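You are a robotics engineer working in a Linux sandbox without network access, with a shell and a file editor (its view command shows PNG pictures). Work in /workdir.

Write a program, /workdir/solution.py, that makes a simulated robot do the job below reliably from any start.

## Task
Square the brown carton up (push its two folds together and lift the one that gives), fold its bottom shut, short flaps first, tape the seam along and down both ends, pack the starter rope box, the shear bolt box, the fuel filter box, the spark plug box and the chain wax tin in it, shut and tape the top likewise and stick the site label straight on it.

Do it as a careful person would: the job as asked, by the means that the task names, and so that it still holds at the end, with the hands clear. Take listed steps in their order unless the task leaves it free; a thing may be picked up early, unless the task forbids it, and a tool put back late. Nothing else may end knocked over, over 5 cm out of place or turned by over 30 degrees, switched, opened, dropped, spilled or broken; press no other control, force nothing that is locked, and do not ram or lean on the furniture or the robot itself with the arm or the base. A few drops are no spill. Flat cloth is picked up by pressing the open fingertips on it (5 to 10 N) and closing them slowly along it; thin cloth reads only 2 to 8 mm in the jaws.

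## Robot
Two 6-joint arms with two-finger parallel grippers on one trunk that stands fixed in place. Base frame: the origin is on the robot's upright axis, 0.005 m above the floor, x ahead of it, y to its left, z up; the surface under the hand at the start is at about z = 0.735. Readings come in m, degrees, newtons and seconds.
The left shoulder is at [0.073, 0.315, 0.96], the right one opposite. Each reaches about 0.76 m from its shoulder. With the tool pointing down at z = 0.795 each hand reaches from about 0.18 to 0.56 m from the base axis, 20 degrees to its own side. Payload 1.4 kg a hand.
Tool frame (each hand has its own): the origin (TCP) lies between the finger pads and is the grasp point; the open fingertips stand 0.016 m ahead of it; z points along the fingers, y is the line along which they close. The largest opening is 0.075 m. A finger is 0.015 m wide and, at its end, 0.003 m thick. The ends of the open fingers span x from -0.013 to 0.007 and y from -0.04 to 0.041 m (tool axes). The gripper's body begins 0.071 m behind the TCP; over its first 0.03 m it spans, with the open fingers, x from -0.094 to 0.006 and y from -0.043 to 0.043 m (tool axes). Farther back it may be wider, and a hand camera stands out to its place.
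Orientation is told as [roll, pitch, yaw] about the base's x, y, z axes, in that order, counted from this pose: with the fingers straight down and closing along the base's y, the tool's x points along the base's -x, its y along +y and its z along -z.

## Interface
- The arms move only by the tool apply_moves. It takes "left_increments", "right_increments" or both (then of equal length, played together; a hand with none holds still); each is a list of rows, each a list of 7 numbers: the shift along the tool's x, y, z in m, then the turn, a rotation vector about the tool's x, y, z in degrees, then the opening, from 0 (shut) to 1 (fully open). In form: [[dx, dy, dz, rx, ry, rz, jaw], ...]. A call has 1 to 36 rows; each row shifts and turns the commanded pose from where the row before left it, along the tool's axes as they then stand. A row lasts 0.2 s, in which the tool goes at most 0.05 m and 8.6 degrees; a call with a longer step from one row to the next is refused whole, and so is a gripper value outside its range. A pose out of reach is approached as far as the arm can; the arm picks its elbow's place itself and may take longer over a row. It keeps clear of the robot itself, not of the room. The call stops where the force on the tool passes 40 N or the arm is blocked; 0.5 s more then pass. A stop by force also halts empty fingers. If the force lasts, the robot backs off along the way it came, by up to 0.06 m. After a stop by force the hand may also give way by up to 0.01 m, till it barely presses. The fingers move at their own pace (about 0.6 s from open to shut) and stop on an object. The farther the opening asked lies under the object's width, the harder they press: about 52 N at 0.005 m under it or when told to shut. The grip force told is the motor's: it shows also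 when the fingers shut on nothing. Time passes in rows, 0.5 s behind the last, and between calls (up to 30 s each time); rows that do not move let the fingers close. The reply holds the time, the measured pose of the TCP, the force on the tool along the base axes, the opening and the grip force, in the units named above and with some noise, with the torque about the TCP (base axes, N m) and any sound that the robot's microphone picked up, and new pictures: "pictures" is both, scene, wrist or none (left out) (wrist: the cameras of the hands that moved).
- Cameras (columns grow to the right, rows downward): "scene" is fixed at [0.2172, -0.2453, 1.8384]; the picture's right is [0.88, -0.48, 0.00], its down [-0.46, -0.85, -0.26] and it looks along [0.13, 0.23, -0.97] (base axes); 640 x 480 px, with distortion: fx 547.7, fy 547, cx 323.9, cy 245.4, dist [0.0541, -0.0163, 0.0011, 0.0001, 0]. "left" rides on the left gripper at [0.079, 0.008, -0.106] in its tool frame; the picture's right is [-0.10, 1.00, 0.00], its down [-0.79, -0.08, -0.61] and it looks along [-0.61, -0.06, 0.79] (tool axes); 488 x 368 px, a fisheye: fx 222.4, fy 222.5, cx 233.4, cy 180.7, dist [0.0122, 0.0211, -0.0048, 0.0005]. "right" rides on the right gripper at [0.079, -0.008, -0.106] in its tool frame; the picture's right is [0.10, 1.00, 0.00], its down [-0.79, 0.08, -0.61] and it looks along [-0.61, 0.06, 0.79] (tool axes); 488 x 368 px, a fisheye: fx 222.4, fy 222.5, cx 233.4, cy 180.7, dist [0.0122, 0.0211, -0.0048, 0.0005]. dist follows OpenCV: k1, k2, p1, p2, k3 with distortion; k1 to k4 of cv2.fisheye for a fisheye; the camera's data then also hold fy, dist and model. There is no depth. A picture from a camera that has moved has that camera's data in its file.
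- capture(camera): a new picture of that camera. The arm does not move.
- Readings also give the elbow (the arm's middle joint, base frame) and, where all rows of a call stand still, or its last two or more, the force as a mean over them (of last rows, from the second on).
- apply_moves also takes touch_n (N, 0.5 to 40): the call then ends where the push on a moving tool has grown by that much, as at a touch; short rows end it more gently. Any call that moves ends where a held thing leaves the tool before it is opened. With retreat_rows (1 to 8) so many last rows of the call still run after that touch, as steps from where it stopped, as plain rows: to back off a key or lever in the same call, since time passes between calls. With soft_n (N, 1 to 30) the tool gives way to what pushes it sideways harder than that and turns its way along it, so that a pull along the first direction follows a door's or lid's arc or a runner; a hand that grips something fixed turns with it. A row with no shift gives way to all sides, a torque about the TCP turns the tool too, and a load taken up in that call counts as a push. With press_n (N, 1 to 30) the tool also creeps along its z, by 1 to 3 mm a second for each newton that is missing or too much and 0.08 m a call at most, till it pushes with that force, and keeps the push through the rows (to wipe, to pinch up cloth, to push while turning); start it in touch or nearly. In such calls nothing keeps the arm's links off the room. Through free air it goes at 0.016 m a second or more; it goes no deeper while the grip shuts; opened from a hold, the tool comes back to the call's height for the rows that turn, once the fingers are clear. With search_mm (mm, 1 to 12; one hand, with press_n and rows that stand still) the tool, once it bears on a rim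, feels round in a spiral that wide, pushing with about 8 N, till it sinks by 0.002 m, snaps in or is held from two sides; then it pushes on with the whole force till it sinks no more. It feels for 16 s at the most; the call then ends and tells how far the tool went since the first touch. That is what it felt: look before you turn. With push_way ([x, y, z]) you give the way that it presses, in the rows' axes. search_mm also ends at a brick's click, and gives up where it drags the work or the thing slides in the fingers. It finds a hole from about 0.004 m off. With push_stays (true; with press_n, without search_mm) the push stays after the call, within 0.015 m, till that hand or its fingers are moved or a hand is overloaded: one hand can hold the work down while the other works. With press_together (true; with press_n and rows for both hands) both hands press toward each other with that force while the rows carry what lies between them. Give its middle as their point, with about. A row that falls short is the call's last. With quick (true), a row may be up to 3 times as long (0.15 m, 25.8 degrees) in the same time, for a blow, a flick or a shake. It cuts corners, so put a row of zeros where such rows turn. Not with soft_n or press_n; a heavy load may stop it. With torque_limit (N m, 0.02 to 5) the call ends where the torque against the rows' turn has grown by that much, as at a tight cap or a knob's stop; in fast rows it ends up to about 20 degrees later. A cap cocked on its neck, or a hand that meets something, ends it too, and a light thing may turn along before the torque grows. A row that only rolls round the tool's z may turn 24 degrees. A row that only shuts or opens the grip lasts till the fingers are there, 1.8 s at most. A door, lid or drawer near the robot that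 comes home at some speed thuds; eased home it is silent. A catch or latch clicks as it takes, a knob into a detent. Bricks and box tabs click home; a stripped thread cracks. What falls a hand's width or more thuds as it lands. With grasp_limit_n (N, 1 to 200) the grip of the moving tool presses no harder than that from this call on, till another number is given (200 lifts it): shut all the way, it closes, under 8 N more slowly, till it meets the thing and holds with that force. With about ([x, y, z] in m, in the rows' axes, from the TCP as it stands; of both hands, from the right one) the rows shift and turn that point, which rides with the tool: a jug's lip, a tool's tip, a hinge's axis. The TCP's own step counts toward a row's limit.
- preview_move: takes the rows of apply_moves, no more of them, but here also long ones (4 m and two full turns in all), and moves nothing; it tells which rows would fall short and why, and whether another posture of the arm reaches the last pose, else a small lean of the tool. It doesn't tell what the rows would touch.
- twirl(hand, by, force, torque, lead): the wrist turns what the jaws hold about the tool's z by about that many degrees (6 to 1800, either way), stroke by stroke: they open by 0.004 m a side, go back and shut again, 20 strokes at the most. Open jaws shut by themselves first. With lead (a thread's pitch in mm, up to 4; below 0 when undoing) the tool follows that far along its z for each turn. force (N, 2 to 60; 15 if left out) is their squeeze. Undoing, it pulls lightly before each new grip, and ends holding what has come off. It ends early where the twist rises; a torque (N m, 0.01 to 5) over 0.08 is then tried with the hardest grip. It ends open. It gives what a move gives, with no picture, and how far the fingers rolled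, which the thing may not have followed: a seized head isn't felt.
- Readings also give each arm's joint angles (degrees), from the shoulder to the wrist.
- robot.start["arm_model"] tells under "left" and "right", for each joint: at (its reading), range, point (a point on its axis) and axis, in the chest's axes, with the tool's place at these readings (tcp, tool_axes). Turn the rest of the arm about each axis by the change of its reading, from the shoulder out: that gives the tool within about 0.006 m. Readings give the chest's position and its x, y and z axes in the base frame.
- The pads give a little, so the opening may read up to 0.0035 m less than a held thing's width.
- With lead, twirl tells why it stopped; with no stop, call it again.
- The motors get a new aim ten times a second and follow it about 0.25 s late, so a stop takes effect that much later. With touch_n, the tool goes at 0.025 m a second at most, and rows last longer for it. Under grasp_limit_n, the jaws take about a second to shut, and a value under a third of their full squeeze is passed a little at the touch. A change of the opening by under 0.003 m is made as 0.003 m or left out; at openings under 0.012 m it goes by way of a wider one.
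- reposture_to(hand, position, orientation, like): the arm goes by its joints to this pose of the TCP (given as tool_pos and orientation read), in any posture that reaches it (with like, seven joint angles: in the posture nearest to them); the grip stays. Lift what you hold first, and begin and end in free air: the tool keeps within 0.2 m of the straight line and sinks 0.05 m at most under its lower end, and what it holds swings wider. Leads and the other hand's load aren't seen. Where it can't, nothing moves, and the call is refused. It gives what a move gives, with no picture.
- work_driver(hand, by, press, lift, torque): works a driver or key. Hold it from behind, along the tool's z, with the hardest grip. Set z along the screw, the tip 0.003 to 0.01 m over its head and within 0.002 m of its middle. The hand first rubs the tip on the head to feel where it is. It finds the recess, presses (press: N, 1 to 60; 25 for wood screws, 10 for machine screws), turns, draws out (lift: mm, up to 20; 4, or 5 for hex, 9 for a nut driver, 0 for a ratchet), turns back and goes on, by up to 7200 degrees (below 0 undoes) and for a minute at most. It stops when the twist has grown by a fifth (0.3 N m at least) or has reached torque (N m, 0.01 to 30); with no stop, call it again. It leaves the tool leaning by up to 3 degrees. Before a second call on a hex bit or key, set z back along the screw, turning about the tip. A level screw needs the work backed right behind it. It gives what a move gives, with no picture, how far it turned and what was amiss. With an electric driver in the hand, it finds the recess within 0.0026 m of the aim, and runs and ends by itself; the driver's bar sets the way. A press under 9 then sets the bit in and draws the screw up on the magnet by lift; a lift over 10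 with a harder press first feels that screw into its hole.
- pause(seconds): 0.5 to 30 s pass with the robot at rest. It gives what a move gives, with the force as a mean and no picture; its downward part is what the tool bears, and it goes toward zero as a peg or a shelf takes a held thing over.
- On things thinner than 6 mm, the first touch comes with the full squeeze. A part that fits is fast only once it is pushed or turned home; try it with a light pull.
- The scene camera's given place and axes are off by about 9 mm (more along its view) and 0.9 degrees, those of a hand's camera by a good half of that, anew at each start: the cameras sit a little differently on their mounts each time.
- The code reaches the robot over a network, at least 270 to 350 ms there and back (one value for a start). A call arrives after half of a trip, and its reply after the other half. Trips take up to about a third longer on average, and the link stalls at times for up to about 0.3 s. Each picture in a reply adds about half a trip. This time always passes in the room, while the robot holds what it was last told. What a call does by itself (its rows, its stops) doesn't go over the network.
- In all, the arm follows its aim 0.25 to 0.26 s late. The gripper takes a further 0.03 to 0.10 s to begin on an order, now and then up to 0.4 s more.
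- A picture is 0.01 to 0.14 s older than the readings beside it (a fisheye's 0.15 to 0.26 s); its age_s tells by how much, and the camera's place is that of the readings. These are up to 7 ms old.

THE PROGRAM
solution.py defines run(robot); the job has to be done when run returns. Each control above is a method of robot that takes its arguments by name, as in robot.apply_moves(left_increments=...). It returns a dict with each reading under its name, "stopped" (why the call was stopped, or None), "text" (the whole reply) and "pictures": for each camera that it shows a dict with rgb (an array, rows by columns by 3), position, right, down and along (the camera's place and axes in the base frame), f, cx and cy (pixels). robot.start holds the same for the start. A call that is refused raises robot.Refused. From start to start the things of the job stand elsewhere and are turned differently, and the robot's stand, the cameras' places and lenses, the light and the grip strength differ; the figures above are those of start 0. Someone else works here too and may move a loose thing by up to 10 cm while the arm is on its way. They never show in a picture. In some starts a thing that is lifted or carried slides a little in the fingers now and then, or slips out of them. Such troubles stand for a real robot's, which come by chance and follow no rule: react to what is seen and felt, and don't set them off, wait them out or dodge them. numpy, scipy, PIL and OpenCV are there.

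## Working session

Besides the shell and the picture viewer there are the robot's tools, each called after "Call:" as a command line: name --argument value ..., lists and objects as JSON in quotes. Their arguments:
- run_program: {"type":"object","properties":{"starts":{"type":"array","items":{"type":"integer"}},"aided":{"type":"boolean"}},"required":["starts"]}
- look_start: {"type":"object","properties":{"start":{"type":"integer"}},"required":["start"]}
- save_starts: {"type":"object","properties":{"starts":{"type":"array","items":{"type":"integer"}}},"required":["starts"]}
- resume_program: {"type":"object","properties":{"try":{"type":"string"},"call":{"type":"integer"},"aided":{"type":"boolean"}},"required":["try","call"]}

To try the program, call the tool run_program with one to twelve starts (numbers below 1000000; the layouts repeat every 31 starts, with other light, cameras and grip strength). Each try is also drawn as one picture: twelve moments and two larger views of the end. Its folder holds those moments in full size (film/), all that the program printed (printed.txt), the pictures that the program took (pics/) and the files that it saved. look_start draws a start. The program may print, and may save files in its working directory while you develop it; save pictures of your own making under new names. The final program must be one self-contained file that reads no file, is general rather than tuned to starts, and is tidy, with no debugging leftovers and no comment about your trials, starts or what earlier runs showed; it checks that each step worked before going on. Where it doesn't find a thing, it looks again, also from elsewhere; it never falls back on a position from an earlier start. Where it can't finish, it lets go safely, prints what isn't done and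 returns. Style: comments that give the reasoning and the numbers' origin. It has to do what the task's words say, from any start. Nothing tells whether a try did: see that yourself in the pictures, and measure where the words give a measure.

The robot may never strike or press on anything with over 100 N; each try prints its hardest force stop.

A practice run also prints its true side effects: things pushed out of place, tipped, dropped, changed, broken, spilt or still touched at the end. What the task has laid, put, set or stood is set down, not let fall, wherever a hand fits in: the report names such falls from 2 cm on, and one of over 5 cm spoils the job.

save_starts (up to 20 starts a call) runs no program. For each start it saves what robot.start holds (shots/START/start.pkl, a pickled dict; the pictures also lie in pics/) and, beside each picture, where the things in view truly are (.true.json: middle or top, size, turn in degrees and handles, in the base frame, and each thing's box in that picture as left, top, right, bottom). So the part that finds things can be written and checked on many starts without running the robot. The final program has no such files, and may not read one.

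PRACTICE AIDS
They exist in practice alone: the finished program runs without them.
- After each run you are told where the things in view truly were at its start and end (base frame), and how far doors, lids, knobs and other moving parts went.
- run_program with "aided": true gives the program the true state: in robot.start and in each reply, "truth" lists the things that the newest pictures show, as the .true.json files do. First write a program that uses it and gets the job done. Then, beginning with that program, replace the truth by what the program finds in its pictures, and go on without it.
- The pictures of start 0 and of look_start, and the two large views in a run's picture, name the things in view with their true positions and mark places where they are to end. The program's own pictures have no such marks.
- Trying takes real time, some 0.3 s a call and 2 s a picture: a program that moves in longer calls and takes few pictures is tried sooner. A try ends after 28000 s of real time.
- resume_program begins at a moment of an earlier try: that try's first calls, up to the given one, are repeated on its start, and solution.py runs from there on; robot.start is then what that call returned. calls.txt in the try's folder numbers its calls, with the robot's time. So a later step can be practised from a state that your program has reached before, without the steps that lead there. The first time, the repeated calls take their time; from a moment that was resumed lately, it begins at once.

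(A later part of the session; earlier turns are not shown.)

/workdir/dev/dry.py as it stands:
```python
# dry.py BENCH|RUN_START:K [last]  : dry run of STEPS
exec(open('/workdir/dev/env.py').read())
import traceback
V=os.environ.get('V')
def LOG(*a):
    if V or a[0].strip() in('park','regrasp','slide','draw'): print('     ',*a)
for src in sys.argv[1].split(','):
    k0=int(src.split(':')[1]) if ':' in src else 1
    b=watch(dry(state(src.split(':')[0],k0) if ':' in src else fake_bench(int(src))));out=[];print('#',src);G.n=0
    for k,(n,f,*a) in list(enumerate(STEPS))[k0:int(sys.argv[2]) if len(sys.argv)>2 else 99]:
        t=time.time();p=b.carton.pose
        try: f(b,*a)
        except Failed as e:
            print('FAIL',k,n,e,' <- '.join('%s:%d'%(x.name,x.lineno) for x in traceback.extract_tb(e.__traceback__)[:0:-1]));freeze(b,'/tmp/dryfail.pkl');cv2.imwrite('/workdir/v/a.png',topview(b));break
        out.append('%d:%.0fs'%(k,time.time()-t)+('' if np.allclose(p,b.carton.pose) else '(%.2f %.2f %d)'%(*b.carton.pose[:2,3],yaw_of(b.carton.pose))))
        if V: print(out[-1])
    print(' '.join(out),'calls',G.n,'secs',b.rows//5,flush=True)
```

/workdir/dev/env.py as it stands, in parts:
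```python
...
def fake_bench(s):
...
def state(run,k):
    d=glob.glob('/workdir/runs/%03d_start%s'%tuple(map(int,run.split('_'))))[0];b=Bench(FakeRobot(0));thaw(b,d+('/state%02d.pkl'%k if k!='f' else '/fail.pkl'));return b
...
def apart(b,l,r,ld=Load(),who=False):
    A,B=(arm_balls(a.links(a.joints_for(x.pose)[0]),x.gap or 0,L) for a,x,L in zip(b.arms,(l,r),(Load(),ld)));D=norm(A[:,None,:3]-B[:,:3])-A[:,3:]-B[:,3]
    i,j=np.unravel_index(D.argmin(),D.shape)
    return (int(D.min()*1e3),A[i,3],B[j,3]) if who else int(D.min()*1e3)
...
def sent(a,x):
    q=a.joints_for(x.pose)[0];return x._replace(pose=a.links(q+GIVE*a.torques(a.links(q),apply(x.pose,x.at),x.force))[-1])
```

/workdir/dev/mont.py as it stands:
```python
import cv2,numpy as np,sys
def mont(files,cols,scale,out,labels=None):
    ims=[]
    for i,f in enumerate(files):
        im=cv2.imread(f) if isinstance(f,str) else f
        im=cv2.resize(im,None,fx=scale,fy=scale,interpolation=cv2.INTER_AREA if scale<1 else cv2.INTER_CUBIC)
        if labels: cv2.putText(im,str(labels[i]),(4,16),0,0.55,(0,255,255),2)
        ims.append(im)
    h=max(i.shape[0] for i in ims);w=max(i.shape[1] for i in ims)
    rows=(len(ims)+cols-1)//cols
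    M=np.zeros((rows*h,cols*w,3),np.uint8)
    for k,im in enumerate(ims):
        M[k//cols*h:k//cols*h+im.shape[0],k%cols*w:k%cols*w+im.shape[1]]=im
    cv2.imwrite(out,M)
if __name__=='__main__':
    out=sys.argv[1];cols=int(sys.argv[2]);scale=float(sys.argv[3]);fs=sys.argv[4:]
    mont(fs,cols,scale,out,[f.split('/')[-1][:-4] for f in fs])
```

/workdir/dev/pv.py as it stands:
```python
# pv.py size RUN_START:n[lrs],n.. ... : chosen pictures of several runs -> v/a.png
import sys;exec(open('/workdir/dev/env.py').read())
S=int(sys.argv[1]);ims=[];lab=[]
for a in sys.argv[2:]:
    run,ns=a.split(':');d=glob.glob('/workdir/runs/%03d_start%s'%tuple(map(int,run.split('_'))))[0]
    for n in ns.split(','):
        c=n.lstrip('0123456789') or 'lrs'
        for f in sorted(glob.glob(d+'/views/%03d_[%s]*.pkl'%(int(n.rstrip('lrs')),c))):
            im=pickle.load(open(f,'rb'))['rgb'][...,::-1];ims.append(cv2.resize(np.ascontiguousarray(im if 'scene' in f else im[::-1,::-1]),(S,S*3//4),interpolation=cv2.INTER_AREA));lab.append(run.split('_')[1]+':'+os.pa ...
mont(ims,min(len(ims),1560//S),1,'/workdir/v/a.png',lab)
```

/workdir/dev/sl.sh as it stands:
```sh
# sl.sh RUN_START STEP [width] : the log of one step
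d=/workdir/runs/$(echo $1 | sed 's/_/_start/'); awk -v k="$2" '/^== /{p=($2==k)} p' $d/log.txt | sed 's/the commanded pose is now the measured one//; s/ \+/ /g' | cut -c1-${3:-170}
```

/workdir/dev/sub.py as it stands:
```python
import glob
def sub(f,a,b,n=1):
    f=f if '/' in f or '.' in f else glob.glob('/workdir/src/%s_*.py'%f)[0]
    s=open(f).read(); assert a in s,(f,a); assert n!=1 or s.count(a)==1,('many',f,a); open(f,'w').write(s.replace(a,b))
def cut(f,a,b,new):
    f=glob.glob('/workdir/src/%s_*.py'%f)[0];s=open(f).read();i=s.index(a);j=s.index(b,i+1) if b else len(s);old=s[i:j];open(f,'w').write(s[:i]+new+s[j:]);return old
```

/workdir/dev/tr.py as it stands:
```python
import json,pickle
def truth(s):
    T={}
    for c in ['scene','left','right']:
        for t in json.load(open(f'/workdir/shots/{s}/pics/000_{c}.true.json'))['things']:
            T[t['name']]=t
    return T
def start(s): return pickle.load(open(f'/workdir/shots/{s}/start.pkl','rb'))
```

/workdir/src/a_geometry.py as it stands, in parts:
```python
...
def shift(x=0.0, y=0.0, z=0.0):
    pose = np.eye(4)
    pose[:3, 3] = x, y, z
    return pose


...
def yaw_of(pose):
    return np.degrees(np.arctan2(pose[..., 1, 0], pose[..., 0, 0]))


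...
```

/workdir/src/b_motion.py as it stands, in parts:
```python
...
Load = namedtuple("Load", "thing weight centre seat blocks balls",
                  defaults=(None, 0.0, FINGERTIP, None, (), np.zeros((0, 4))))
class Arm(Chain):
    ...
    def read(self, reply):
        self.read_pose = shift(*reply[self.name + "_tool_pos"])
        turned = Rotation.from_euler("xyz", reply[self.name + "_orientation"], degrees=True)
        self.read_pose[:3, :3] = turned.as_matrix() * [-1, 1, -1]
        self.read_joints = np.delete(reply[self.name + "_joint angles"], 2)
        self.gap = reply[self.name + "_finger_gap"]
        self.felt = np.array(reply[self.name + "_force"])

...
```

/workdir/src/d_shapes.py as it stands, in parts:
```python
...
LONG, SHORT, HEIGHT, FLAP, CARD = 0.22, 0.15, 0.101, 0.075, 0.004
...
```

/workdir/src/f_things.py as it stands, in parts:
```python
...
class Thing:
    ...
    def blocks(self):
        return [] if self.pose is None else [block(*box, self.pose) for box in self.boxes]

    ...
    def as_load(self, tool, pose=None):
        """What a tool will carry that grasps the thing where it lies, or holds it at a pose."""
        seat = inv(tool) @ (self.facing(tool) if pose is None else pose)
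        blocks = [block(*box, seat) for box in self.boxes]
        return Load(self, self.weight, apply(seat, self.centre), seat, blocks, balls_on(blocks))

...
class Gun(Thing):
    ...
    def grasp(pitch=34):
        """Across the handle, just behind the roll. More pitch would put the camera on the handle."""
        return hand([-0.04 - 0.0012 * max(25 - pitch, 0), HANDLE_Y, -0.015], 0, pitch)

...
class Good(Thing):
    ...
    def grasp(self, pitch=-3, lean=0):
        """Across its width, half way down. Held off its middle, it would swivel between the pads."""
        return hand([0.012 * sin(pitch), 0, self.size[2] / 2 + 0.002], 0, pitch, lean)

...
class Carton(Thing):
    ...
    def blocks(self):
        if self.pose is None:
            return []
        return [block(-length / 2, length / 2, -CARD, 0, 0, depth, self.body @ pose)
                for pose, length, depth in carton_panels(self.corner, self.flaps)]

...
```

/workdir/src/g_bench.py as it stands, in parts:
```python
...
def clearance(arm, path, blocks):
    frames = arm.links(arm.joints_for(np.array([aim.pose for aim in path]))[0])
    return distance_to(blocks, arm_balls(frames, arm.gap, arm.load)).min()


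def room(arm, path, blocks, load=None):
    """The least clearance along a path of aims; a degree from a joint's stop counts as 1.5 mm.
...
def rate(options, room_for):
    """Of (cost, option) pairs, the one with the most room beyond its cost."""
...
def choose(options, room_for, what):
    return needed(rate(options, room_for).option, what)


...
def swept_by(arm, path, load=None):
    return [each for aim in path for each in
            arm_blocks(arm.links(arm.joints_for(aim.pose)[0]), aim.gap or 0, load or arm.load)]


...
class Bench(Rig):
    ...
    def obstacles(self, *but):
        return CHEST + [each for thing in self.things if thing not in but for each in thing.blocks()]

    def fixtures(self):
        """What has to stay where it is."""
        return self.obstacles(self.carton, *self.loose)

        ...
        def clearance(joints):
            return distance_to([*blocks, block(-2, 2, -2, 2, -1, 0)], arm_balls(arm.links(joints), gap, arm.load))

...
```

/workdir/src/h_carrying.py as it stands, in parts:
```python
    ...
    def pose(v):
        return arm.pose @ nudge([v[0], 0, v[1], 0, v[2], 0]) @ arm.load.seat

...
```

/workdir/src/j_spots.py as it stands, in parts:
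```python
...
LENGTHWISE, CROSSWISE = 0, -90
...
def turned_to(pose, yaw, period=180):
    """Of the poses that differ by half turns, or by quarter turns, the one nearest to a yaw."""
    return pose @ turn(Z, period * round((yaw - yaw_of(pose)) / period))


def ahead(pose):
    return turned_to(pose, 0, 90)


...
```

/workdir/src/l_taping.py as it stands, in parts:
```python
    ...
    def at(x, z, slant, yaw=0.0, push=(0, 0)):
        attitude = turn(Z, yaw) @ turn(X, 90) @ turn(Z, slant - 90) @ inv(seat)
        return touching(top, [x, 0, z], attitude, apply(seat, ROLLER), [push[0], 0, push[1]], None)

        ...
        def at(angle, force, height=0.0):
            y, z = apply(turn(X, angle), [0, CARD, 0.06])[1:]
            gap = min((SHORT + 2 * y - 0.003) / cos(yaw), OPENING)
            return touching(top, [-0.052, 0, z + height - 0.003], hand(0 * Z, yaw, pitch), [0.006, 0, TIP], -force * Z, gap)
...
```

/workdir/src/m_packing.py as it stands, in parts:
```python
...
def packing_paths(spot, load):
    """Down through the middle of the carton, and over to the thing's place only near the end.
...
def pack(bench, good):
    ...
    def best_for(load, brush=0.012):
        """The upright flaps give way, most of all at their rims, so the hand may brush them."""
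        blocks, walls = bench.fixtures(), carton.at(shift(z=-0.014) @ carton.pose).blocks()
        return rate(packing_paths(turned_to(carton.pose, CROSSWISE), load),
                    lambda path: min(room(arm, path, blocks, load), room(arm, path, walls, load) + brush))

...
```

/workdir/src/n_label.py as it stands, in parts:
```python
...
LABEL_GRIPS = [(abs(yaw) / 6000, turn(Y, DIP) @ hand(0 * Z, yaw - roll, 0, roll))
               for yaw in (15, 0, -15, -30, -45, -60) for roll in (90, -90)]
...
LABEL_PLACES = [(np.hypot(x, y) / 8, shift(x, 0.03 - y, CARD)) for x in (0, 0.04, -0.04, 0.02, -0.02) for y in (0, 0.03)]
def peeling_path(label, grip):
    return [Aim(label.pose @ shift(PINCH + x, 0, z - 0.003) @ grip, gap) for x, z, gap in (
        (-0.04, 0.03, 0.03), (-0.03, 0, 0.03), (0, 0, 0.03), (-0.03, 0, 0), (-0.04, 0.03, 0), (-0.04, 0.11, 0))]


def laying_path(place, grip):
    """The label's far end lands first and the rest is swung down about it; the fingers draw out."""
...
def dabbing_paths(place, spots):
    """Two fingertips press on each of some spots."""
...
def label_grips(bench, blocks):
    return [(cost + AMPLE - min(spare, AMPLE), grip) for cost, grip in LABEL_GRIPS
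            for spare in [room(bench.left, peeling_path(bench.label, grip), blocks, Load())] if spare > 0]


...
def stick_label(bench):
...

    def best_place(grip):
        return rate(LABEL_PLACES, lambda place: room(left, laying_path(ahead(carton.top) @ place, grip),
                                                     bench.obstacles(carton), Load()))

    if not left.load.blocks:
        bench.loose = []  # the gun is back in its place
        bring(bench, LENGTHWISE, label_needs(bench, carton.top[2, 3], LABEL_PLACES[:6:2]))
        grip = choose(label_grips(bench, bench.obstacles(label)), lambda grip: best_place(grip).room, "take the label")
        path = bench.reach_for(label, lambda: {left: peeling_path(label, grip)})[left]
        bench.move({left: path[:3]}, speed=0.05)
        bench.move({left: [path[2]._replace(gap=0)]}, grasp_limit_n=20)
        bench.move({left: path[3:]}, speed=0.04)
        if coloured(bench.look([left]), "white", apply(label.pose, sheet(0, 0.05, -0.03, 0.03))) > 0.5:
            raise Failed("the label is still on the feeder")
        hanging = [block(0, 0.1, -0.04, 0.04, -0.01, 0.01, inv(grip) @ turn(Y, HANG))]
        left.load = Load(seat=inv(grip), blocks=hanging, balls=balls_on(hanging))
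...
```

View /workdir/v/a.png

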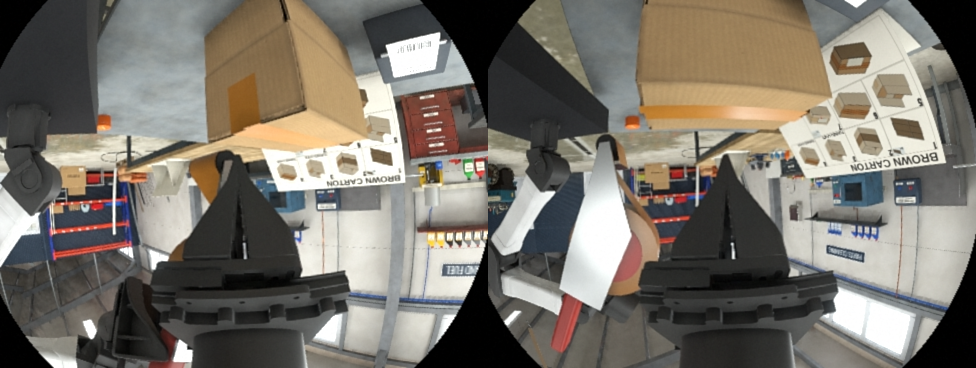

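```bash
cd /workdir && cat > /tmp/a.py <<'E'
exec(open('/workdir/dev/env.py').read())
for r in ('117_1','117_3','117_8','117_10','117_5'):
  b=state(r,10);c=b.carton;print(r,c.flaps[:4],c.corner,c.pose[:2,3],yaw_of(c.pose))
  for good in b.goods[2:3]:
    arm=good.arm
    for p in (-12,-5,-3,1,5,12):
      load=good.as_load(good.grasp(p),np.eye(4))
      walls=c.at(shift(z=-0.014)@c.pose).blocks()
      R=[(round(1e3*room(arm,path,b.fixtures(),load)),round(1e3*room(arm,path,walls,load))) for cost,path in packing_paths(turned_to(c.pose,CROSSWISE),load)]
      print('  ',p,max(R,key=lambda r:min(r[0],r[1]+12)))
E
python3 /tmp/a.py; sh dev/sl.sh 117_1 10 | head -20
```

```text
117_1 [1.856 3.188 1.047 8.612] 89.41287862313811 [ 0.456 -0.002] -96.49360653124337
   -12 (-1000, -1000)
   -5 (-1000, -1000)
   -3 (-1000, -1000)
   1 (-1000, -1000)
   5 (-1000, -1000)
   12 (6, -18)
117_3 [0.132 2.848 0.269 2.852] 89.4638859475176 [ 0.339 -0.022] -91.59797661348486
   -12 (-1000, -1000)
   -5 (6, -6)
   -3 (11, -3)
   1 (18, -2)
   5 (26, -9)
   12 (39, -22)
117_8 [ 2.705  3.213 -1.238  4.901] 89.40970319537173 [ 0.322 -0.075] -91.83140767366702
   -12 (-1000, -1000)
   -5 (3, -5)
   -3 (7, -5)
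   1 (15, -4)
   5 (23, -12)
   12 (42, -21)
117_10 [ 3.083  3.031 -0.18   4.739] 88.45008515025117 [0.381 0.024] -84.11659038684249
   -12 (-1000, -1000)
   -5 (10, -6)
   -3 (13, -3)
   1 (19, -4)
   5 (27, -12)
   12 (41, -21)
117_5 [ 4.65   2.018 -0.113  4.291] 89.65570167378124 [0.417 0.013] -58.7889072605585
   -12 (-1000, -1000)
   -5 (-1000, -1000)
   -3 (4, -7)
   1 (7, -3)
   5 (16, -11)
   12 (39, -21)
== 10 pack the fuel filter box #165 t=589 cpu=60
 spot [0.42 0.05] -84 0.008 
 fit #168 carton [ 0.455 -0. ] [-96 90 3 7 0 9] m0.91 949 d[-1 2 0] fbf=90 lbf=91 lw=90 brown=[0.389, 0.01] 84
 > astride #169 t=600 |l e[ 1 -1 -2] 0d F[0 0 1] g39 |r e[-2 0 -3] 1d F[ 0 -1 0] g39 fbf=90 lw=90 rbf=91 brown=[0.389, 0.01] 84
 > pinched #170 t=603 |l e[ 1 -1 -5] 0d F[-1 1 0] g2 |r e[-2 0 -3] 1d F[ 0 -1 1] g39 fbf=90 lw=90 rbf=91 brown=[0.386, 0.01] 84
 fit #172 carton [0.412 0.049] [-86 90 5 8 -1 9] m0.86 954 d[-6 -3 -2] fbf=90 lbf=90 lw=90 brown=[0.345, 0.045] 95
 spot [0.412 0.049] -86 0.008 here
 fit #174 fuel filter box [0.675 0.2 ] [103] m0.81 200 d[-7 5 0] 
 draw fuel filter box
 fit #176 fuel filter box [0.631 0.186] [108] m0.96 235 d[ 5 -3 5] 
 regrasp fuel filter box
 FAILED #176 there is no room to handle the fuel filter box
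 spot [0.412 0.049] -86 0.008 here
 regrasp fuel filter box
 FAILED #178 there is no room to handle the fuel filter box
 spot [0.412 0.049] -86 0.008 here
 regrasp fuel filter box
 FAILED #180 there is no room to handle the fuel filter box
 spot [0.412 0.049] -86 0.008 here
 regrasp fuel filter box
```

```bash
cd /workdir && python3 - <<'E'
exec(open('/workdir/dev/sub.py').read())
sub('m','''        blocks, walls = bench.fixtures(), carton.at(shift(z=-0.014) @ carton.pose).blocks()
''','''        pliant = carton.at(shift(z=-0.014) @ carton.pose)
        pliant.flaps[:4] = np.minimum(pliant.flaps[:4], 2)
        blocks, walls = bench.fixtures(), pliant.blocks()
''')
E
grep -n "def coloured" -A22 src/e_sight.py; sh dev/sl.sh 117_8 11 | head -12; grep -h "^IN\|inside" runs/117_start*/log.txt | head -3; grep -n "def INSIDE" -A8 dev/*.py
```

```text
96:def coloured(views, colour, faces, but=CUBE[:0]):
97-    """Whether some faces show a colour, from -1 to 1, where some others would not cover them."""
98-    said = np.concatenate([evidence(view, colour)[silhouette(view, faces) > silhouette(view, but)]
99-                           for view in views])
100-    return said.sum() / (np.abs(said).sum() + 30)
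101-
102-
103-CELL = 0.005
104-GROUND = np.dstack(np.mgrid[0.05:0.95:CELL, -0.85:0.85:CELL])
105-
106-
107-def from_above(views, colour, height):
108-    """What the views say of a colour on a level plane; only what lies in it shows alike in all."""
109-    plane = np.dstack([GROUND, np.full(GROUND.shape[:2], height)])
110-    said = np.array([sample(evidence(view, colour), view.project(plane))
111-                     / norm(plane - view.pose[:3, 3]) ** 2 for view in views])
112-    return np.float32(said.sum(0) / (np.abs(said).sum(0) + 0.3))
113-
114-
115-def likely_places(plan, faces, yaws):
116-    """(score, x, y, yaw) for each yaw, best first: where the faces, seen from above, lie on the
117-    colour and have none of it round them."""
118-    reach = int(norm(faces[..., :2]).max() / CELL) + 4
== 11 pack the spark plug box #189 t=658 cpu=81
 spot [ 0.323 -0.075] -91 0.015 here
 fit #191 spark plug box [0.525 0.354] [41] m0.99 405 d[6 6 1] 
 take spark plug box |l e[ 0 -2 -4] 0d F[-2 1 1] g25
 fit #197 carton [ 0.32 -0.075] [-93 90 1 3 -1 5] m0.85 804 d[-3 0 -1] bbf=90 lw=91 brown=[0.249, -0.068] 88
 gauge #198 spark plug box [-0.02 2.802 -1.236] 1 147.1 [1.844 2.389 4. ]
 down |l e[ 2 -6 5] 1d F[-1 2 1] g25
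rope[ 5 44 11] y-2 t0; bolt[ 4 44 38] y-1 t0; filter[ 8 -51 16] y-2 t3; plug[ 8 -4 12] y-1 t0; -0.46113193
 fit #201 spark plug box NO [ 0.316 -0.081] [-93] m0.00 0 d[0 0 0] 
 fit #201 spark plug box NO [ 0.31 -0.07] [60] m0.00 0 d[ -6 11 153] 
 fit #205 spark plug box NO [ 0.316 -0.081] [-93] m0.00 0 d[0 0 0] 
 fit #205 spark plug box NO [0.415 0.085] [60] m0.00 0 d[ 99 166 153] 
dev/env.py:104:def INSIDE(*a): return ""
dev/env.py-105-def apart(b,l,r,ld=Load(),who=False):
dev/env.py-106-    A,B=(arm_balls(a.links(a.joints_for(x.pose)[0]),x.gap or 0,L) for a,x,L in zip(b.arms,(l,r),(Load(),ld)));D=norm(A[:,None,:3]-B[:,:3])-A[:,3:]-B[:,3]
dev/env.py-107-    i,j=np.unravel_index(D.argmin(),D.shape)
dev/env.py-108-    return (int(D.min()*1e3),A[i,3],B[j,3]) if who else int(D.min()*1e3)
dev/env.py-109-def scene_px(p,P):
dev/env.py-110-    R=np.array([p['right'],p['down'],p['along']]);q=(np.asarray(P,float)-p['position'])@R.T;u=q[...,:2]/q[...,2:];r=np.minimum((u**2).sum(-1,keepdims=True),1)
dev/env.py-111-    return u*(1+p['dist'][0]*r+p['dist'][1]*r*r)*[p['f'],p['fy']]+[p['cx'],p['cy']]
dev/env.py-112-def scene_overlay(s,b):
--
dev/hook.py:80:def INSIDE(b):
dev/hook.py-81-    if 'brown carton' not in G.truth: return ''
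dev/hook.py-82-    c=G.truth['brown carton'];F=placed(*c['centre'][:2],0,c['yaw'])@shift(y=-.077);F=F@turn(Z,180*(F[0,1]<0));z=.96-b.left.shoulder[2,3]
dev/hook.py-83-    return ' '.join('%s%s y%d t%s;'%(g.name.split()[1],(apply(inv(F),np.array(t['centre'])-z*Z)*1e3).round().astype(int),wrap(t['yaw']-c['yaw'],180),t.get('tilt','')) for g in b.goods for t in [G.seen.get(g.name)] if t and norm(np.array(t['centre'][:2])-F[:2,3])<.13)
```

```bash
cd /workdir && cat runs/11[17]_start*/log.txt | grep "  down" | sed 's/.*e\[\s*\([-0-9]*\)\s\+\([-0-9]*\)\s\+\([-0-9]*\)\].*/\3/' | sort -n | uniq -c | tr '\n' ';'; echo; grep -h "^rope.*wax" runs/11[17]_start*/log.txt; sh dev/sl.sh 117_5 17 200 | head -30
```

```text
      1 -2;      4 -1;     13 0;     23 1;      9 2;      8 3;      4 4;      7 5;      3 6;      3 8;      1 16;      1 21;
rope[-1 43 20] y0 t0; bolt[ 1 43 47] y0 t0; filter[  4 -53  25] y-2 t4; plug[ 2 -9 21] y0 t0; wax[  1 -16  57] y-45 t14;
rope[ 1 43 19] y0 t0; bolt[ 0 51 46] y0 t0; filter[ 13 -42  25] y3 t3; plug[ 0 -6 20] y-1 t90; wax[-5 -8 57] y14 t17;
rope[ 6 42 17] y1 t0; bolt[ 0 41 44] y2 t0; filter[ 18 -52  23] y0 t4; plug[ 3 -6 18] y2 t0; wax[  3 -15  55] y-79 t15; 0.5852001
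rope[ 5 42 18] y-1 t4; bolt[-1 44 45] y0 t4; filter[  3 -53  25] y-2 t4; plug[ 5 -8 22] y0 t1; wax[ 2 -8 57] y-13 t15; 0.40032145
rope[ 6 41 15] y0 t3; bolt[ 5 41 42] y-1 t3; filter[  4 -53  22] y-2 t3; plug[ 6 -8 18] y-1 t90; wax[  1 -14  54] y23 t14; 0.75165313
rope[ 5 44 11] y-2 t0; bolt[ 4 44 37] y-1 t0; filter[  8 -51  16] y-2 t3; plug[ 8 -4 12] y-1 t0; wax[  0 -15  48] y74 t16; 0.82650405
== 17 stick the label on #323 t=1113 cpu=113
 spot [0.437 0.022] 21 0.015 here
 fit #325 label [0.529 0.477] [-3] m0.96 158 d[-1 0 1] 
 > peeled #329 t=1134 |l e[3 0 3] 0d F[ 0 -1 -2] g0 |r e[ 1 -2 -4] 0d F[ 0 0 -1] g41 fbf=90 ftf=90 lbf=89 ltf=96 lw=90 brown=[0.47, -0.051] -159
 fit #331 carton [0.437 0.02 ] [23 89 90 90 90 90] m0.92 676 d[ 0 -2 1] btf=90 fbf=90 ftf=90 ltf=96 rtf=95 brown=[0.47, -0.051] -159
 fit #334 carton [0.436 0.019] [21 89 90 90 90 90] m0.88 1190 d[-1 -1 -1] bbf=90 btf=90 ftf=90 ltf=96 lw=90 rtf=95 brown=[0.47, -0.051] -159
 !! #337 {'right hand out of reach, approached as far as the arm can': 'row 25 (row 25: the arm would meet the other arm; short by 0.016 m and 3.0 degrees)'} |l e[-1 3 -1] 1d F[ 1 -1 -1] g0 |r e[-33 -
 FAILED #338 a move ended early (out of reach)
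 !! #339 {'left hand out of reach, approached as far as the arm can': 'row 1 (row 1: the arm would meet the other arm; short by 0.01 m and 0.0 degrees)'} |l e[-2 2 0] 1d F[ 2 -1 -1] g0 |r e[0 0 0] 0d 
 FAILED #340 a move ended early (out of reach)
 spot [0.436 0.019] 21 0.015 here
 FAILED #341 the left arm finds no free way
 spot [0.436 0.019] 21 0.015 here
 FAILED #343 the left arm finds no free way
 spot [0.436 0.019] 21 0.015 here
 fit #348 label NO [0.551 0.477] [-3] m0.37 152 d[21 0 0] 
 fit #348 label NO [0.551 0.477] [-3] m0.37 152 d[21 0 0] 
 fit #348 label NO [0.663 0.497] [-14] m0.45 143 d[134 21 -11] 
 fit #352 label NO [0.551 0.475] [-3] m0.35 159 d[21 -2 0] 
 fit #352 label [0.666 0.325] [-13] m0.60 110 d[ 137 -152 -10] 
 FAILED #352 the label is not where the hands expect it
reach_for:1401 <- stick_label:2452 <- persist:1459 <- run:2637
 > fail #355 t=1235 |l e[-1 0 1] 0d F[2 2 1] g30 |r e[-2 -1 -2] 0d F[0 0 0] g18 btf=90 ftf=90 lw=90 rtf=95 brown=[0.467, -0.051] -159
```

```bash
cd /workdir && grep -B3 -A2 -E "  down.*(16|21)\] " runs/11[17]_start*/log.txt | sed 's/ \+/ /g' | cut -c1-200; grep "^33[5-8]\|^4[0-9][0-9]" runs/117_start5/calls.txt | cut -c1-100 | head -5; python3 dev/pv.py 390 117_5:334,348 >/dev/null; grep -n "arms apart" -B12 dev/dry.py | head -40
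```

```text
runs/111_start29/log.txt- take fuel filter box |l e[-3 1 -1] 0d F[0 0 2] g39
runs/111_start29/log.txt- fit #175 carton [0.325 0.003] [-91 89 -2 2 4 2] m0.81 750 d[ 1 -1 0] bbf=90 lw=91 brown=[0.251, 0.01] 89
runs/111_start29/log.txt- gauge #176 fuel filter box [0.442 0.543 0.452] 1 173.5 [1.891 1.975 3.992]
runs/111_start29/log.txt: down |l e[ 9 -11 16] 4d F[ 0 -2 3] g39
runs/111_start29/log.txt- > packed #178 t=634 |l e[-1 1 -1] 0d F[-2 1 -2] g47 |r e[0 1 1] 0d F[0 0 0] g39 bbf=90 lw=91 brown=[0.251, 0.01] 89
runs/111_start29/log.txt-rope[ 1 43 20] y1 t0; bolt[-1 44 47] y2 t0; filter[ 12 -41 25] y0 t4;
--
runs/111_start29/log.txt- take spark plug box |l e[-2 0 -2] 1d F[-2 0 1] g25
runs/111_start29/log.txt- fit #186 carton [0.325 0.005] [-91 89 -2 3 3 1] m0.91 699 d[0 1 0] bbf=90 lw=91 brown=[0.251, 0.01] 89
runs/111_start29/log.txt- gauge #187 spark plug box [-0.007 -0.1 0.154] 1 153.4 [1.711 2.682 3.838]
runs/111_start29/log.txt: down |l e[ 8 1 21] 3d F[1 0 7] g25
runs/111_start29/log.txt- > packed #189 t=669 |l e[-1 2 0] 1d F[-2 0 -2] g33 |r e[1 1 1] 0d F[2 0 1] g39 bbf=90 lw=91 brown=[0.251, 0.01] 89
runs/111_start29/log.txt-rope[ 1 43 19] y0 t0; bolt[ 0 51 46] y0 t0; filter[ 13 -42 25] y2 t3; plug[ 0 -6 20] y-1 t90;
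335 1156.0 s apply_moves
336 1161.6 s apply_moves
337 1167.5 s apply_moves
338 1168.6 s reposture_to
```

```bash
cd /workdir && sed -n 84,104p dev/env.py; grep -n "def sent" -A5 dev/env.py; cat dev/dry.py; sh dev/sl.sh 117_5 17 400 | sed -n 7p | cut -c150-400
```

```text
    for t in b.things:
        for bl in t.blocks(): cv2.fillPoly(im,[hull(bl)],C[t.colour])
    for bl in list(extra)+CHEST: cv2.polylines(im,[hull(bl)],True,(255,0,255),1)
    return im
def state(run,k):
    d=glob.glob('/workdir/runs/%03d_start%s'%tuple(map(int,run.split('_'))))[0];b=Bench(FakeRobot(0));thaw(b,d+('/state%02d.pkl'%k if k!='f' else '/fail.pkl'));return b
def watch(b):
    "dry bench that prints the least distance between the arms in two-handed moves"
    m=b.move
    def mv(paths,speed=.12,**k):
        if speed<.2 and max(map(len,paths.values()))>1:
            P={a:paths.get(a,[a.aim]) for a in b.arms};n=max(map(len,P.values()));d=[]
            for i in range(n):
                l,r=(P[a][min(i,len(P[a])-1)] for a in b.arms);A,B=(arm_balls(a.links(a.joints_for(x.pose)[0]),x.gap or 0,a.load) for a,x in zip(b.arms,(l,r)))
                d.append((norm(A[:,None,:3]-B[:,:3])-A[:,3:]-B[:,3]).min())
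            if min(d)<.005: print('   arms apart',np.round(np.array(d)*1e3).astype(int))
        return m(paths,speed,**k)
    b.move=mv;return b
def TRUE(*a): return ""
class G: n=0;seen={};truth={}
def INSIDE(*a): return ""
116:def sent(a,x):
117-    q=a.joints_for(x.pose)[0];return x._replace(pose=a.links(q+GIVE*a.torques(a.links(q),apply(x.pose,x.at),x.force))[-1])
# dry.py BENCH|RUN_START:K [last]  : dry run of STEPS
exec(open('/workdir/dev/env.py').read())
import traceback
V=os.environ.get('V')
def LOG(*a):
    if V or a[0].strip() in('park','regrasp','slide','draw'): print('     ',*a)
for src in sys.argv[1].split(','):
    k0=int(src.split(':')[1]) if ':' in src else 1
    b=watch(dry(state(src.split(':')[0],k0) if ':' in src else fake_bench(int(src))));out=[];print('#',src);G.n=0
    for k,(n,f,*a) in list(enumerate(STEPS))[k0:int(sys.argv[2]) if len(sys.argv)>2 else 99]:
        t=time.time();p=b.carton.pose
        try: f(b,*a)
        except Failed as e:
            print('FAIL',k,n,e,' <- '.join('%s:%d'%(x.name,x.lineno) for x in traceback.extract_tb(e.__traceback__)[:0:-1]));freeze(b,'/tmp/dryfail.pkl');cv2.imwrite('/workdir/v/a.png',topview(b));break
        out.append('%d:%.0fs'%(k,time.time()-t)+('' if np.allclose(p,b.carton.pose) else '(%.2f %.2f %d)'%(*b.carton.pose[:2,3],yaw_of(b.carton.pose))))
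        if V: print(out[-1])
    print(' '.join(out),'calls',G.n,'secs',b.rows//5,flush=True)
grees)'} |l e[-1 3 -1] 1d F[ 1 -1 -1] g0 |r e[-33 -15 -54] 1d F[0 0 4] g18
```

```bash
cd /workdir && cat > /tmp/a.py <<'E'
exec(open('/workdir/dev/env.py').read())
for r in ('117_5','117_3','117_8','117_10','111_0'):
  b=state(r,17);c=b.carton;left,right=b.arms;b.loose=[]
  def best_place(grip):
        return rate(LABEL_PLACES, lambda place: room(left, laying_path(ahead(c.top) @ place, grip), b.obstacles(c), Load()))
  G_=label_grips(b, b.obstacles(b.label));grip=choose(G_, lambda grip: best_place(grip).room, "take the label")
  k=[i for i,(x,g) in enumerate(LABEL_GRIPS) if g is grip][0]
  pl=best_place(grip).option;place=ahead(c.top)@pl;lay=laying_path(place,grip)
  print(r,(15,0,-15,-30,-45,-60)[k//2],(90,-90)[k%2],pl[:2,3],c.pose[:2,3],yaw_of(c.pose))
  print('  ',[(o,apart(b,lay[4],p[8]),apart(b,lay[4],sent(right,p[9]),who=True),round(1e3*room(right,p,b.obstacles(c)))) for o,(cost,p) in zip(itertools.product((80, 65, 95, 50), (30, 40, 50)),dabbing_paths(place,[(.038,0),(0,0)])) if o[1]<45].__repr__().replace('np.float64',''))
E
python3 /tmp/a.py; grep -n "def arm_balls" -B32 -A14 src/d_shapes.py
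```

```text
117_5 15 90 [0.04 0.03] [0.437 0.022] 21.668170344705125
   [((80, 30), -1, (-13, (0.042), (0.042)), -1000), ((80, 40), 17, (4, (0.001), (0.001)), -1000), ((65, 30), -3, (-3, (0.001), (0.026)), -1000), ((65, 40), 2, (-5, (0.001), (0.012)), 3), ((95, 30), -26, (-38, (0.042), (0.042)), -1000), ((95, 40), -21, (-34, (0.042), (0.042)), -1000), ((50, 30), -15, (-15, (0.033), (0.026)), -1000), ((50, 40), -17, (-17, (0.001), (0.026)), 17)]
117_3 -45 90 [0.04 0.03] [ 0.414 -0.066] -158.54689470186804
   [((80, 30), 21, (7, (0.001), (0.001)), 6), ((80, 40), 22, (10, (0.001), (0.001)), 15), ((65, 30), 18, (5, (0.001), (0.001)), 19), ((65, 40), 18, (1, (0.001), (0.001)), 34), ((95, 30), 23, (11, (0.001), (0.001)), -1000), ((95, 40), 22, (12, (0.001), (0.001)), -1000), ((50, 30), 17, (0, (0.001), (0.001)), 28), ((50, 40), 14, (0, (0.001), (0.001)), 50)]
117_8 0 90 [0.04 0.03] [ 0.416 -0.067] -158.97776333355168
   [((80, 30), 21, (8, (0.001), (0.001)), 6), ((80, 40), 20, (6, (0.001), (0.001)), 15), ((65, 30), 18, (3, (0.001), (0.001)), 18), ((65, 40), 15, (0, (0.001), (0.001)), 34), ((95, 30), 24, (12, (0.001), (0.001)), -1000), ((95, 40), 25, (13, (0.001), (0.001)), -1000), ((50, 30), -11, (-9, (0.001), (0.026)), 28), ((50, 40), -8, (-10, (0.001), (0.012)), 50)]
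117_10 0 90 [0.04 0.03] [ 0.44  -0.021] -159.66682515785257
   [((80, 30), 21, (7, (0.001), (0.001)), -1000), ((80, 40), 20, (7, (0.001), (0.001)), 5), ((65, 30), 18, (4, (0.001), (0.001)), 5), ((65, 40), 15, (1, (0.001), (0.001)), 23), ((95, 30), 24, (12, (0.001), (0.001)), -1000), ((95, 40), 25, (14, (0.001), (0.001)), -1000), ((50, 30), -11, (-10, (0.001), (0.026)), 14), ((50, 40), -8, (-9, (0.001), (0.012)), 37)]
111_0 0 90 [0.04 0.  ] [ 0.411 -0.001] -152.62696715707276
   [((80, 30), 21, (8, (0.001), (0.001)), -1000), ((80, 40), 20, (6, (0.001), (0.001)), -1000), ((65, 30), 18, (4, (0.001), (0.001)), 3), ((65, 40), 15, (1, (0.001), (0.001)), 17), ((95, 30), 19, (11, (0.042), (0.042)), -1000), ((95, 40), 22, (13, (0.042), (0.042)), -1000), ((50, 30), -11, (-11, (0.001), (0.026)), 13), ((50, 40), -8, (-11, (0.001), (0.012)), 34)]
60-    for pose, half in blocks:
61-        out = np.abs((balls[..., :3] - pose[:3, 3]) @ pose[:3, :3]) - half
62-        gaps = norm(np.maximum(out, 0)) + np.minimum(out.max(-1), 0) - balls[..., 3]
63-        least = np.minimum(least, gaps.min(-1))
64-    return least
65-
66-
67-# A finger is a wedge: its sections' height over the tip, extent along -x, and thickness.
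68-FINGER = np.vstack([sheet(-width, 0.006, 0, thick, TIP - height) for height, width, thick in [
69-    (0, 0.009, 0.003), (0.01, 0.016, 0.004), (0.02, 0.025, 0.006), (0.03, 0.035, 0.009),
70-    (0.042, 0.047, 0.015), (0.055, 0.062, 0.022), (0.07, 0.088, 0.032)]])
71-PALM = prism(circle(-0.044, 0, 0.052), TIP - 0.1, TIP - 0.07)
72-FINGER_BALLS = balls_round(FINGER, 0.025)
73-PALM_BALLS = np.vstack([
74-    balls_round(PALM[:12], 0.03),
75-    balls_along([-0.044, 0, -0.08], -WRIST_TO_TCP, 0.033),  # motors
76-    balls_along([-0.01, 0, -0.125], [0.07, 0, -0.125], 0.012),  # the camera's stalk
77-    [[0.086, 0, -0.115, 0.026]]])  # the camera
78-# The robot's beam, mast and shoulders, with the distance that it keeps from them.
79-CHEST = [block(-0.15, 0.17, -0.43, 0.43, 0.03, 0.115), block(-0.12, 0.1, -0.07, 0.07, -0.7, 1),
80-         block(0, 0.13, 0.24, 0.36, 0, 0.28), block(0, 0.13, -0.36, -0.24, 0, 0.28)]
81-
82-
83-def body_balls(frames):
84-    """Balls that outline palm, wrist and forearm."""
85-    return np.concatenate([
86-        moved(frames[..., 6, :, :], PALM_BALLS),
87-        moved(frames[..., 4, :, :], balls_along([-0.07, 0, 0], [-0.045, 0, 0], 0.03)),
88-        moved(frames[..., 3, :, :], balls_along([0, 0, 0], WRIST_LINK * Z, 0.04)),
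89-        moved(frames[..., 2, :, :], balls_along([-0.04, 0, 0], FOREARM * Z, 0.042))], -2)
90-
91-
92:def arm_balls(frames, gap, load=Load()):
93-    """The same with the fingers and what they hold."""
94-    finger = FINGER_BALLS + [0, gap / 2, 0, 0]
95-    front = np.vstack([finger, finger * [1, -1, 1, 1], load.balls])
96-    return np.concatenate([moved(frames[..., 6, :, :], front), body_balls(frames)], -2)
97-
98-
99-def arm_blocks(frames, gap, load):
100-    """An arm as an obstacle for the other one."""
101-    half = gap / 2
102-    in_tool = [block(-0.035, 0.006, -half - 0.009, half + 0.009, -0.014, TIP),
103-               block(-0.065, 0.006, -half - 0.025, half + 0.025, -0.054, -0.014),
104-               block(-0.096, 0.008, -0.052, 0.052, -0.084, -0.05),
105-               block(-0.077, -0.011, -0.033, 0.033, -0.2, -0.084),
106-               block(-0.01, 0.11, -0.025, 0.025, -0.14, -0.09), *load.blocks]
```

```bash
cd /workdir && cat > /tmp/a.py <<'E'
exec(open('/workdir/dev/env.py').read())
b=state('117_5',17);c=b.carton;left,right=b.arms;b.loose=[]
place=ahead(c.top)@shift(.04,.03,CARD)
O=list(itertools.product((80, 65, 95, 50), (30, 40, 50)));print(O)
for k,(cost,grip) in enumerate(LABEL_GRIPS):
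  lay=laying_path(place,grip)
  print((15,0,-15,-30,-45,-60)[k//2],(90,-90)[k%2],round(1e3*room(left,peeling_path(b.label,grip),b.obstacles(b.label),Load())),round(1e3*room(left,lay,b.obstacles(c),Load())),[apart(b,lay[4],sent(right,p[9])) for cost,p in dabbing_paths(place,[(.038,0),(0,0)])],[round(1e3*clearance(right,[sent(right,p[9])],swept_by(left,lay[4:5],Load()))) for cost,p in dabbing_paths(place,[(.038,0),(0,0)]) for right.gap in [.019]])
for s in range(31):
  b=fake_bench(s);print(s,b.label.pose[:2,3].round(2),round(yaw_of(b.label.pose)),''.join('%x'%min(15,round(1e3*r)) if r>0 else '.' for cost,grip in LABEL_GRIPS for r in [room(b.left,peeling_path(b.label,grip),b.obstacles(b.label,b.carton,*b.loose),Load())]),end=' | ')
E
python3 /tmp/a.py
```

```text
[(80, 30), (80, 40), (80, 50), (65, 30), (65, 40), (65, 50), (95, 30), (95, 40), (95, 50), (50, 30), (50, 40), (50, 50)]
15 90 22 17 [-13, 4, 0, -3, -5, -7, -38, -34, -31, -15, -17, -26] [-11, -7, -9, -14, -15, -16, -35, -33, -35, -28, -27, -39]
15 -90 46 -1000 [4, 8, 9, 3, 1, 2, -1, 8, 10, -17, -13, 0] [-1, 5, 0, -1, -5, -5, -2, 2, 8, -18, -20, -10]
0 90 11 29 [4, 6, 0, 3, 1, 2, 0, 6, 9, -11, -7, -8] [-2, -1, -7, -7, -6, -15, -8, -3, -6, -15, -13, -19]
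0 -90 63 -1000 [4, 9, 8, 3, 3, 3, 1, 8, 11, 0, 3, 0] [2, 5, 6, -2, 2, -4, -4, 2, 9, -1, -7, -9]
-15 90 -1000 31 [5, 7, 7, 3, 0, 2, 2, 6, 13, 0, 1, 2] [-2, 3, -3, -7, -4, -10, -3, 2, 6, -10, -8, -17]
-15 -90 51 -1000 [5, 9, 8, 3, 2, 2, 2, 8, 12, 3, 1, 3] [3, 5, 6, 0, 2, 0, -6, 2, 10, -3, -3, -6]
-30 90 -1000 23 [7, 9, 8, 6, 1, 1, 1, 5, 14, 0, 1, 0] [5, 3, 3, -5, -2, -6, -2, 1, 11, -10, -8, -13]
-30 -90 37 -1000 [6, 8, 9, 4, 3, 1, 2, 7, 13, 2, 0, 2] [4, 5, 7, 0, 2, 1, -7, 1, 11, -3, -2, -4]
-45 90 -1000 -21 [8, 9, 8, 5, 3, 1, 1, 5, 13, 1, 1, 2] [6, 5, 6, 1, -2, 0, -3, 1, 11, -8, -5, -8]
-45 -90 -1000 -1000 [7, 8, 9, 4, 4, 1, 3, 7, 14, 3, 0, 0] [4, 3, 6, 1, 1, 1, -7, 1, 11, -3, -2, -3]
-60 90 -1000 -1000 [7, 9, 7, 5, 5, 2, 2, 5, 12, 2, 0, 1] [7, 5, 5, 1, 0, 1, -6, 0, 10, -4, -5, -3]
-60 -90 -1000 -1000 [5, 7, 8, 3, 5, 2, 1, 4, 12, 4, 0, -1] [-2, 3, 5, -2, 1, 1, -7, 0, 10, -4, -1, -2]
0 [0.48 0.3 ] 6 f4e21d3fff.f | 1 [0.58 0.3 ] 2 ffffffffff.f | 2 [0.55 0.44] 10 ffffffff.f.f | 3 [0.54 0.19] 16 f.f1ffffef4f | 4 [0.53 0.2 ] 7 f3ffffffffff | 5 [0.53 0.48] -3 ffcf.f.f.... | 6 [ 0.53 -0.  ] -15 fdffffffffff | 7 [0.62 0.18] -9 ffffffffff3f | 8 [0.58 0.2 ] 13 f.fbffffffff | 9 [0.64 0.15] -5 ffffffffffff | 10 [0.57 0.21] -11 ffffffffaf.f | 11 [0.56 0.43] 16 ffffffffff.f | 12 [0.54 0.27] 11 ffffffffffff | 13 [0.74 0.08] 12 ..68ffffffff | 14 [0.53 0.5 ] 22 ffffffffff.f | 15 [0.55 0.22] 0 ffffffffffff | 16 [0.65 0.2 ] -23 ffffff6f.8.. | 17 [0.52 0.25] 5 ffffffffffff | 18 [0.69 0.19] -13 ffffffffff.. | 19 [0.52 0.27] -1 ffffffffff.f | 20 [0.51 0.2 ] -1 ffffffffffff | 21 [0.51 0.32] 3 fcffcfff5f.f | 22 [0.47 0.35] 10 f.3..7.f5f.f | 23 [0.57 0.39] 15 ffffffffff.f | 24 [0.59 0.31] 11 ffffffffffff | 25 [0.6  0.28] -4 ffffffffdf.f | 26 [0.46 0.26] -15 ...8.f.f.f.. | 27 [0.67 0.3 ] -3 ffffffffff..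 | 28 [0.5  0.38] 14 fcfdbfffff.f | 29 [0.53 0.15] -7 ffffffffffff | 30 [0.48 0.44] 30 fff8c86fbfff | 
```

```bash
cd /workdir && grep -H "  label Fit" runs/1[01]*_start*/log.txt | sed 's/ \+/ /g; s/doubt=.*)) //; s/.name.: .site label.,//' | cut -c1-260; for r in 117_start3 117_start8 117_start10 111_start0; do grep "fit #.*carton" runs/$r/log.txt | tail -1 | sed 's/.*brown/brown/'; done; sed -n 180,272p src/j_spots.py
```

```text
runs/110_start20/log.txt: label Fit(values=array([ 0.001, 0.004, -0.597]), match=np.float64(0.6852944414193078), shown=np.float64(421.8308132418849), -0.1672 { 'centre': [0.439, -0.002, 0.841], 'size': [0.076, 0.114, 0.0], 'yaw': -64.0, 'tilt': 0, 'foot_top_z'
runs/111_start0/log.txt: label Fit(values=array([-0.006, 0.003, -0.615]), match=np.float64(0.32514217947618956), shown=np.float64(403.5564573227797), -0.9981 { 'centre': [0.451, 0.017, 0.84], 'size': [0.076, 0.114, 0.0], 'yaw': -63.0, 'tilt': 1, 'foot_top_z': 
runs/117_start10/log.txt: label Fit(values=array([ 0.005, 0.003, -0.005, 0.139]), match=np.float64(1.0), shown=np.float64(402.2850297027706), 0.6223 { 'centre': [0.474, 0.022, 0.852], 'size': [0.076, 0.114, 0.0], 'yaw': -69.0, 'tilt': 0, 'foot_top_z': [0.851, 
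runs/117_start3/log.txt: label Fit(values=array([ 0.006, -0.001, -0.006, 4.116]), match=np.float64(1.0), shown=np.float64(397.34194513777635), 4.626 { 'centre': [0.451, -0.025, 0.846], 'size': [0.076, 0.114, 0.0], 'yaw': -64.0, 'tilt': 1, 'foot_top_z': [0.846,
runs/117_start8/log.txt: label Fit(values=array([ 0.002, 0.002, -0.005, -1.174]), match=np.float64(1.0), shown=np.float64(427.30707468294804), -1.37 { 'centre': [0.445, -0.028, 0.837], 'size': [0.076, 0.114, 0.0], 'yaw': -71.0, 'tilt': 1, 'foot_top_z': [0.836,
brown=[0.394, 0.004] 21
brown=[0.393, 0.002] 21
brown=[0.421, 0.051] 20
brown=[0.384, 0.067] 27
    if not carton.stands:
        paths = {arm: pinch_flap(bench, arm, path, 10) for arm, path in paths.items()}
    try:
        bench.move(paths, speed=0.07)
    except Failed as trouble:
        print(f"While tipping the carton, {trouble}.")
        recover(bench)
    if not bench.carton_became(carton.tipped(ahead(spot))):
        raise Failed("the carton did not tip over")


def way_to(bench, goal):
    """Poses that lead the standing carton to a goal, if need be in a bow round what is fixed."""
    carton, shares = bench.carton, np.linspace(0, 1, 9)
    straight = [between(carton.pose, goal, share) for share in shares]
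    ways = [(np.hypot(x, y) / 20, [shift(x * sin(180 * share), y * sin(180 * share)) @ pose
                                   for share, pose in zip(shares, straight)])
            for x, y in itertools.product((0, -0.025, 0.025, -0.05, 0.05), repeat=2)]
    return rate(ways, lambda way: standing_room(bench, carton, way[1:], overhang=0.07).min() + 0.005).option


def turning_paths(tops, sides):
    """A hand pinches an upright long flap and takes the carton's top through some poses."""
    for side, along, back, pitch in itertools.product(sides, (0, 0.03, -0.03), (0, 180), (25, 10, 40)):
        grasp = hand([along, side * (SHORT + CARD) / 2, 0.04], back, pitch)
        first, last = tops[0] @ grasp, tops[-1] @ grasp
        yield abs(along) / 20 + abs(pitch - 25) / 1e4, [
            Aim(shift(z=0.09) @ first, 0.04), Aim(first, 0.04),
            *(Aim(shift(z=0.004) @ top @ grasp, 0) for top in tops),
            Aim(last, 0), *[Aim(last, 0.04)] * 3, Aim(shift(z=0.08) @ last, 0.04)]


def drag_toward(bench, goal, sides):
    """Take the standing carton by a long flap, as far toward a goal as one grasp will go."""
    carton = bench.carton
    ways = list(filter(None, (way_to(bench, goal @ turn(Z, half)) for half in (0, 180))))

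    def best(blocks):
        options = [(cost + abs(change_of(way[0], way[-1])[5]) / 1e4 + extra, (arm, path, way[:count]))
                   for way in ways for count, extra in ((9, 0), (7, 0.01), (5, 0.011), (3, 0.02))
                   for cost, path in turning_paths([pose @ shift(z=carton.top[2, 3])
                                                    for pose in [carton.pose, *way[1:count]]], sides)
                   for arm in bench.free_arms()]
        return choose(options, lambda option: room(*option[:2], blocks), "turn the carton")

    arm, path, way = best(bench.fixtures())
    ways = [way]
    make_way(bench, [hull(carton, pose, 0.01) for pose in way[1:]] + [hull(carton, goal, 0.02)])
    (arm, path), = bench.reach_for(carton, lambda: dict([best(bench.obstacles(carton))[:2]])).items()
    rest = pinch_flap(bench, arm, path, 30)
    try:
        bench.move({arm: rest}, speed=0.08)
    finally:
        carton.pose = upright(arm.pose @ inv(path[1].pose) @ carton.pose)
    bench.find(carton, bench.look())


def lift_to(bench, goal):
    """Once its long flaps are folded, both hands carry the carton."""
    carton = bench.carton
    way = needed(way_to(bench, turned_to(goal, yaw_of(carton.pose))), "carry the carton")
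    make_way(bench, [hull(carton, pose, 0.015) for pose in way[1:]])
    bench.move(bench.reach_for_carton(
        lambda arm: clasping_paths([ahead(pose) @ shift(z=carton.top[2, 3] - 0.014)
                                    for pose in [carton.pose, *way[1:]]], arm), "carry the carton"), speed=0.06)
    carton.pose = way[-1]
    bench.find(carton, bench.look())


def bring(bench, yaw, needs, later=(), keep_free=()):
    """Get the standing carton to a spot that suits some needs, and if it can later ones too."""
    carton, blocks = bench.carton, bench.fixtures()

    def room_for(spot):
        return with_later(room_at(spot, needs, blocks), spot, later, blocks)

    for moves in range(6):
        here = turned_to(carton.pose, yaw)
        spots = [(cost + MOVE_COST * (1 + moves / 2), spot) for cost, spot in spots_for(bench, carton, yaw, keep_free)]
        if abs(wrap(yaw_of(here) - yaw)) < 42 and standing_room(bench, carton, [here], keep_free)[0] > -0.005:
            spots.append((0, here))
        spot = choose(spots, room_for, "work at the carton")
        LOG('  spot', spot[:2, 3], int(yaw_of(spot)), room_for(spot), 'here' if spot is here else '')
        if spot is here:
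            return make_way(bench, [], here, needs)
        for thing in filter(None, [arm.load.thing for arm in bench.arms]):
            put(bench, thing, parking_places(bench, thing, [hull(carton, spot, 0.03)]))
        sides = [side for side in (1, -1) if carton.flaps[1 + side] < 25]
        if sides:
            drag_toward(bench, spot, sides)
        else:
            lift_to(bench, spot)
    raise Failed("the carton does not get to where the hands can work at it")
```

```bash
cd /workdir && for r in 117_3 117_8 117_10 117_5; do sh dev/sl.sh $r 17 90 | grep "fit #" | head -4; done
```

```text
 fit #298 label [0.53 0.194] [15] m0.71 145 d[-5 5 -1] 
 fit #304 carton [ 0.417 -0.067] [-158 89 90 90 90 90] m0.92 638 d[ 2 -1 1] btf=90 ftf=90 
 fit #307 carton [ 0.415 -0.068] [-158 89 90 90 90 90] m0.65 1100 d[-1 -1 -1] btf=90 fbf=9
 fit #319 carton [ 0.416 -0.068] [-159 89 90 90 90 90] m0.79 1475 d[ 0 1 -1] bbf=90 btf=90
 fit #290 label [0.576 0.201] [14] m0.96 176 d[-2 -2 1] 
 fit #296 carton [ 0.413 -0.07 ] [-159 89 90 90 90 90] m1.00 752 d[-4 -3 0] btf=90 ftf=90 
 fit #299 carton [ 0.412 -0.071] [-160 89 90 90 90 90] m0.80 1237 d[-1 -1 -1] btf=90 ftf=9
 fit #311 carton [ 0.413 -0.069] [-160 88 90 90 90 90] m0.90 1602 d[2 2 0] btf=90 ftf=90 l
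 fit #291 label [0.56 0.215] [-11] m0.96 172 d[-1 2 1] 
 fit #297 carton [ 0.439 -0.022] [-159 89 90 90 90 90] m0.97 672 d[-1 -1 1] bbf=90 btf=90 
 fit #300 carton [ 0.438 -0.023] [-160 88 90 90 90 90] m0.90 1279 d[-1 -1 -1] bbf=90 btf=9
 fit #312 carton [ 0.439 -0.02 ] [-160 88 90 90 90 90] m0.87 1480 d[1 3 0] bbf=90 btf=90 f
 fit #325 label [0.529 0.477] [-3] m0.96 158 d[-1 0 1] 
 fit #331 carton [0.437 0.02 ] [23 89 90 90 90 90] m0.92 676 d[ 0 -2 1] btf=90 fbf=90 ftf=
 fit #334 carton [0.436 0.019] [21 89 90 90 90 90] m0.88 1190 d[-1 -1 -1] bbf=90 btf=90 ft
 fit #348 label NO [0.551 0.477] [-3] m0.37 152 d[21 0 0] 
```

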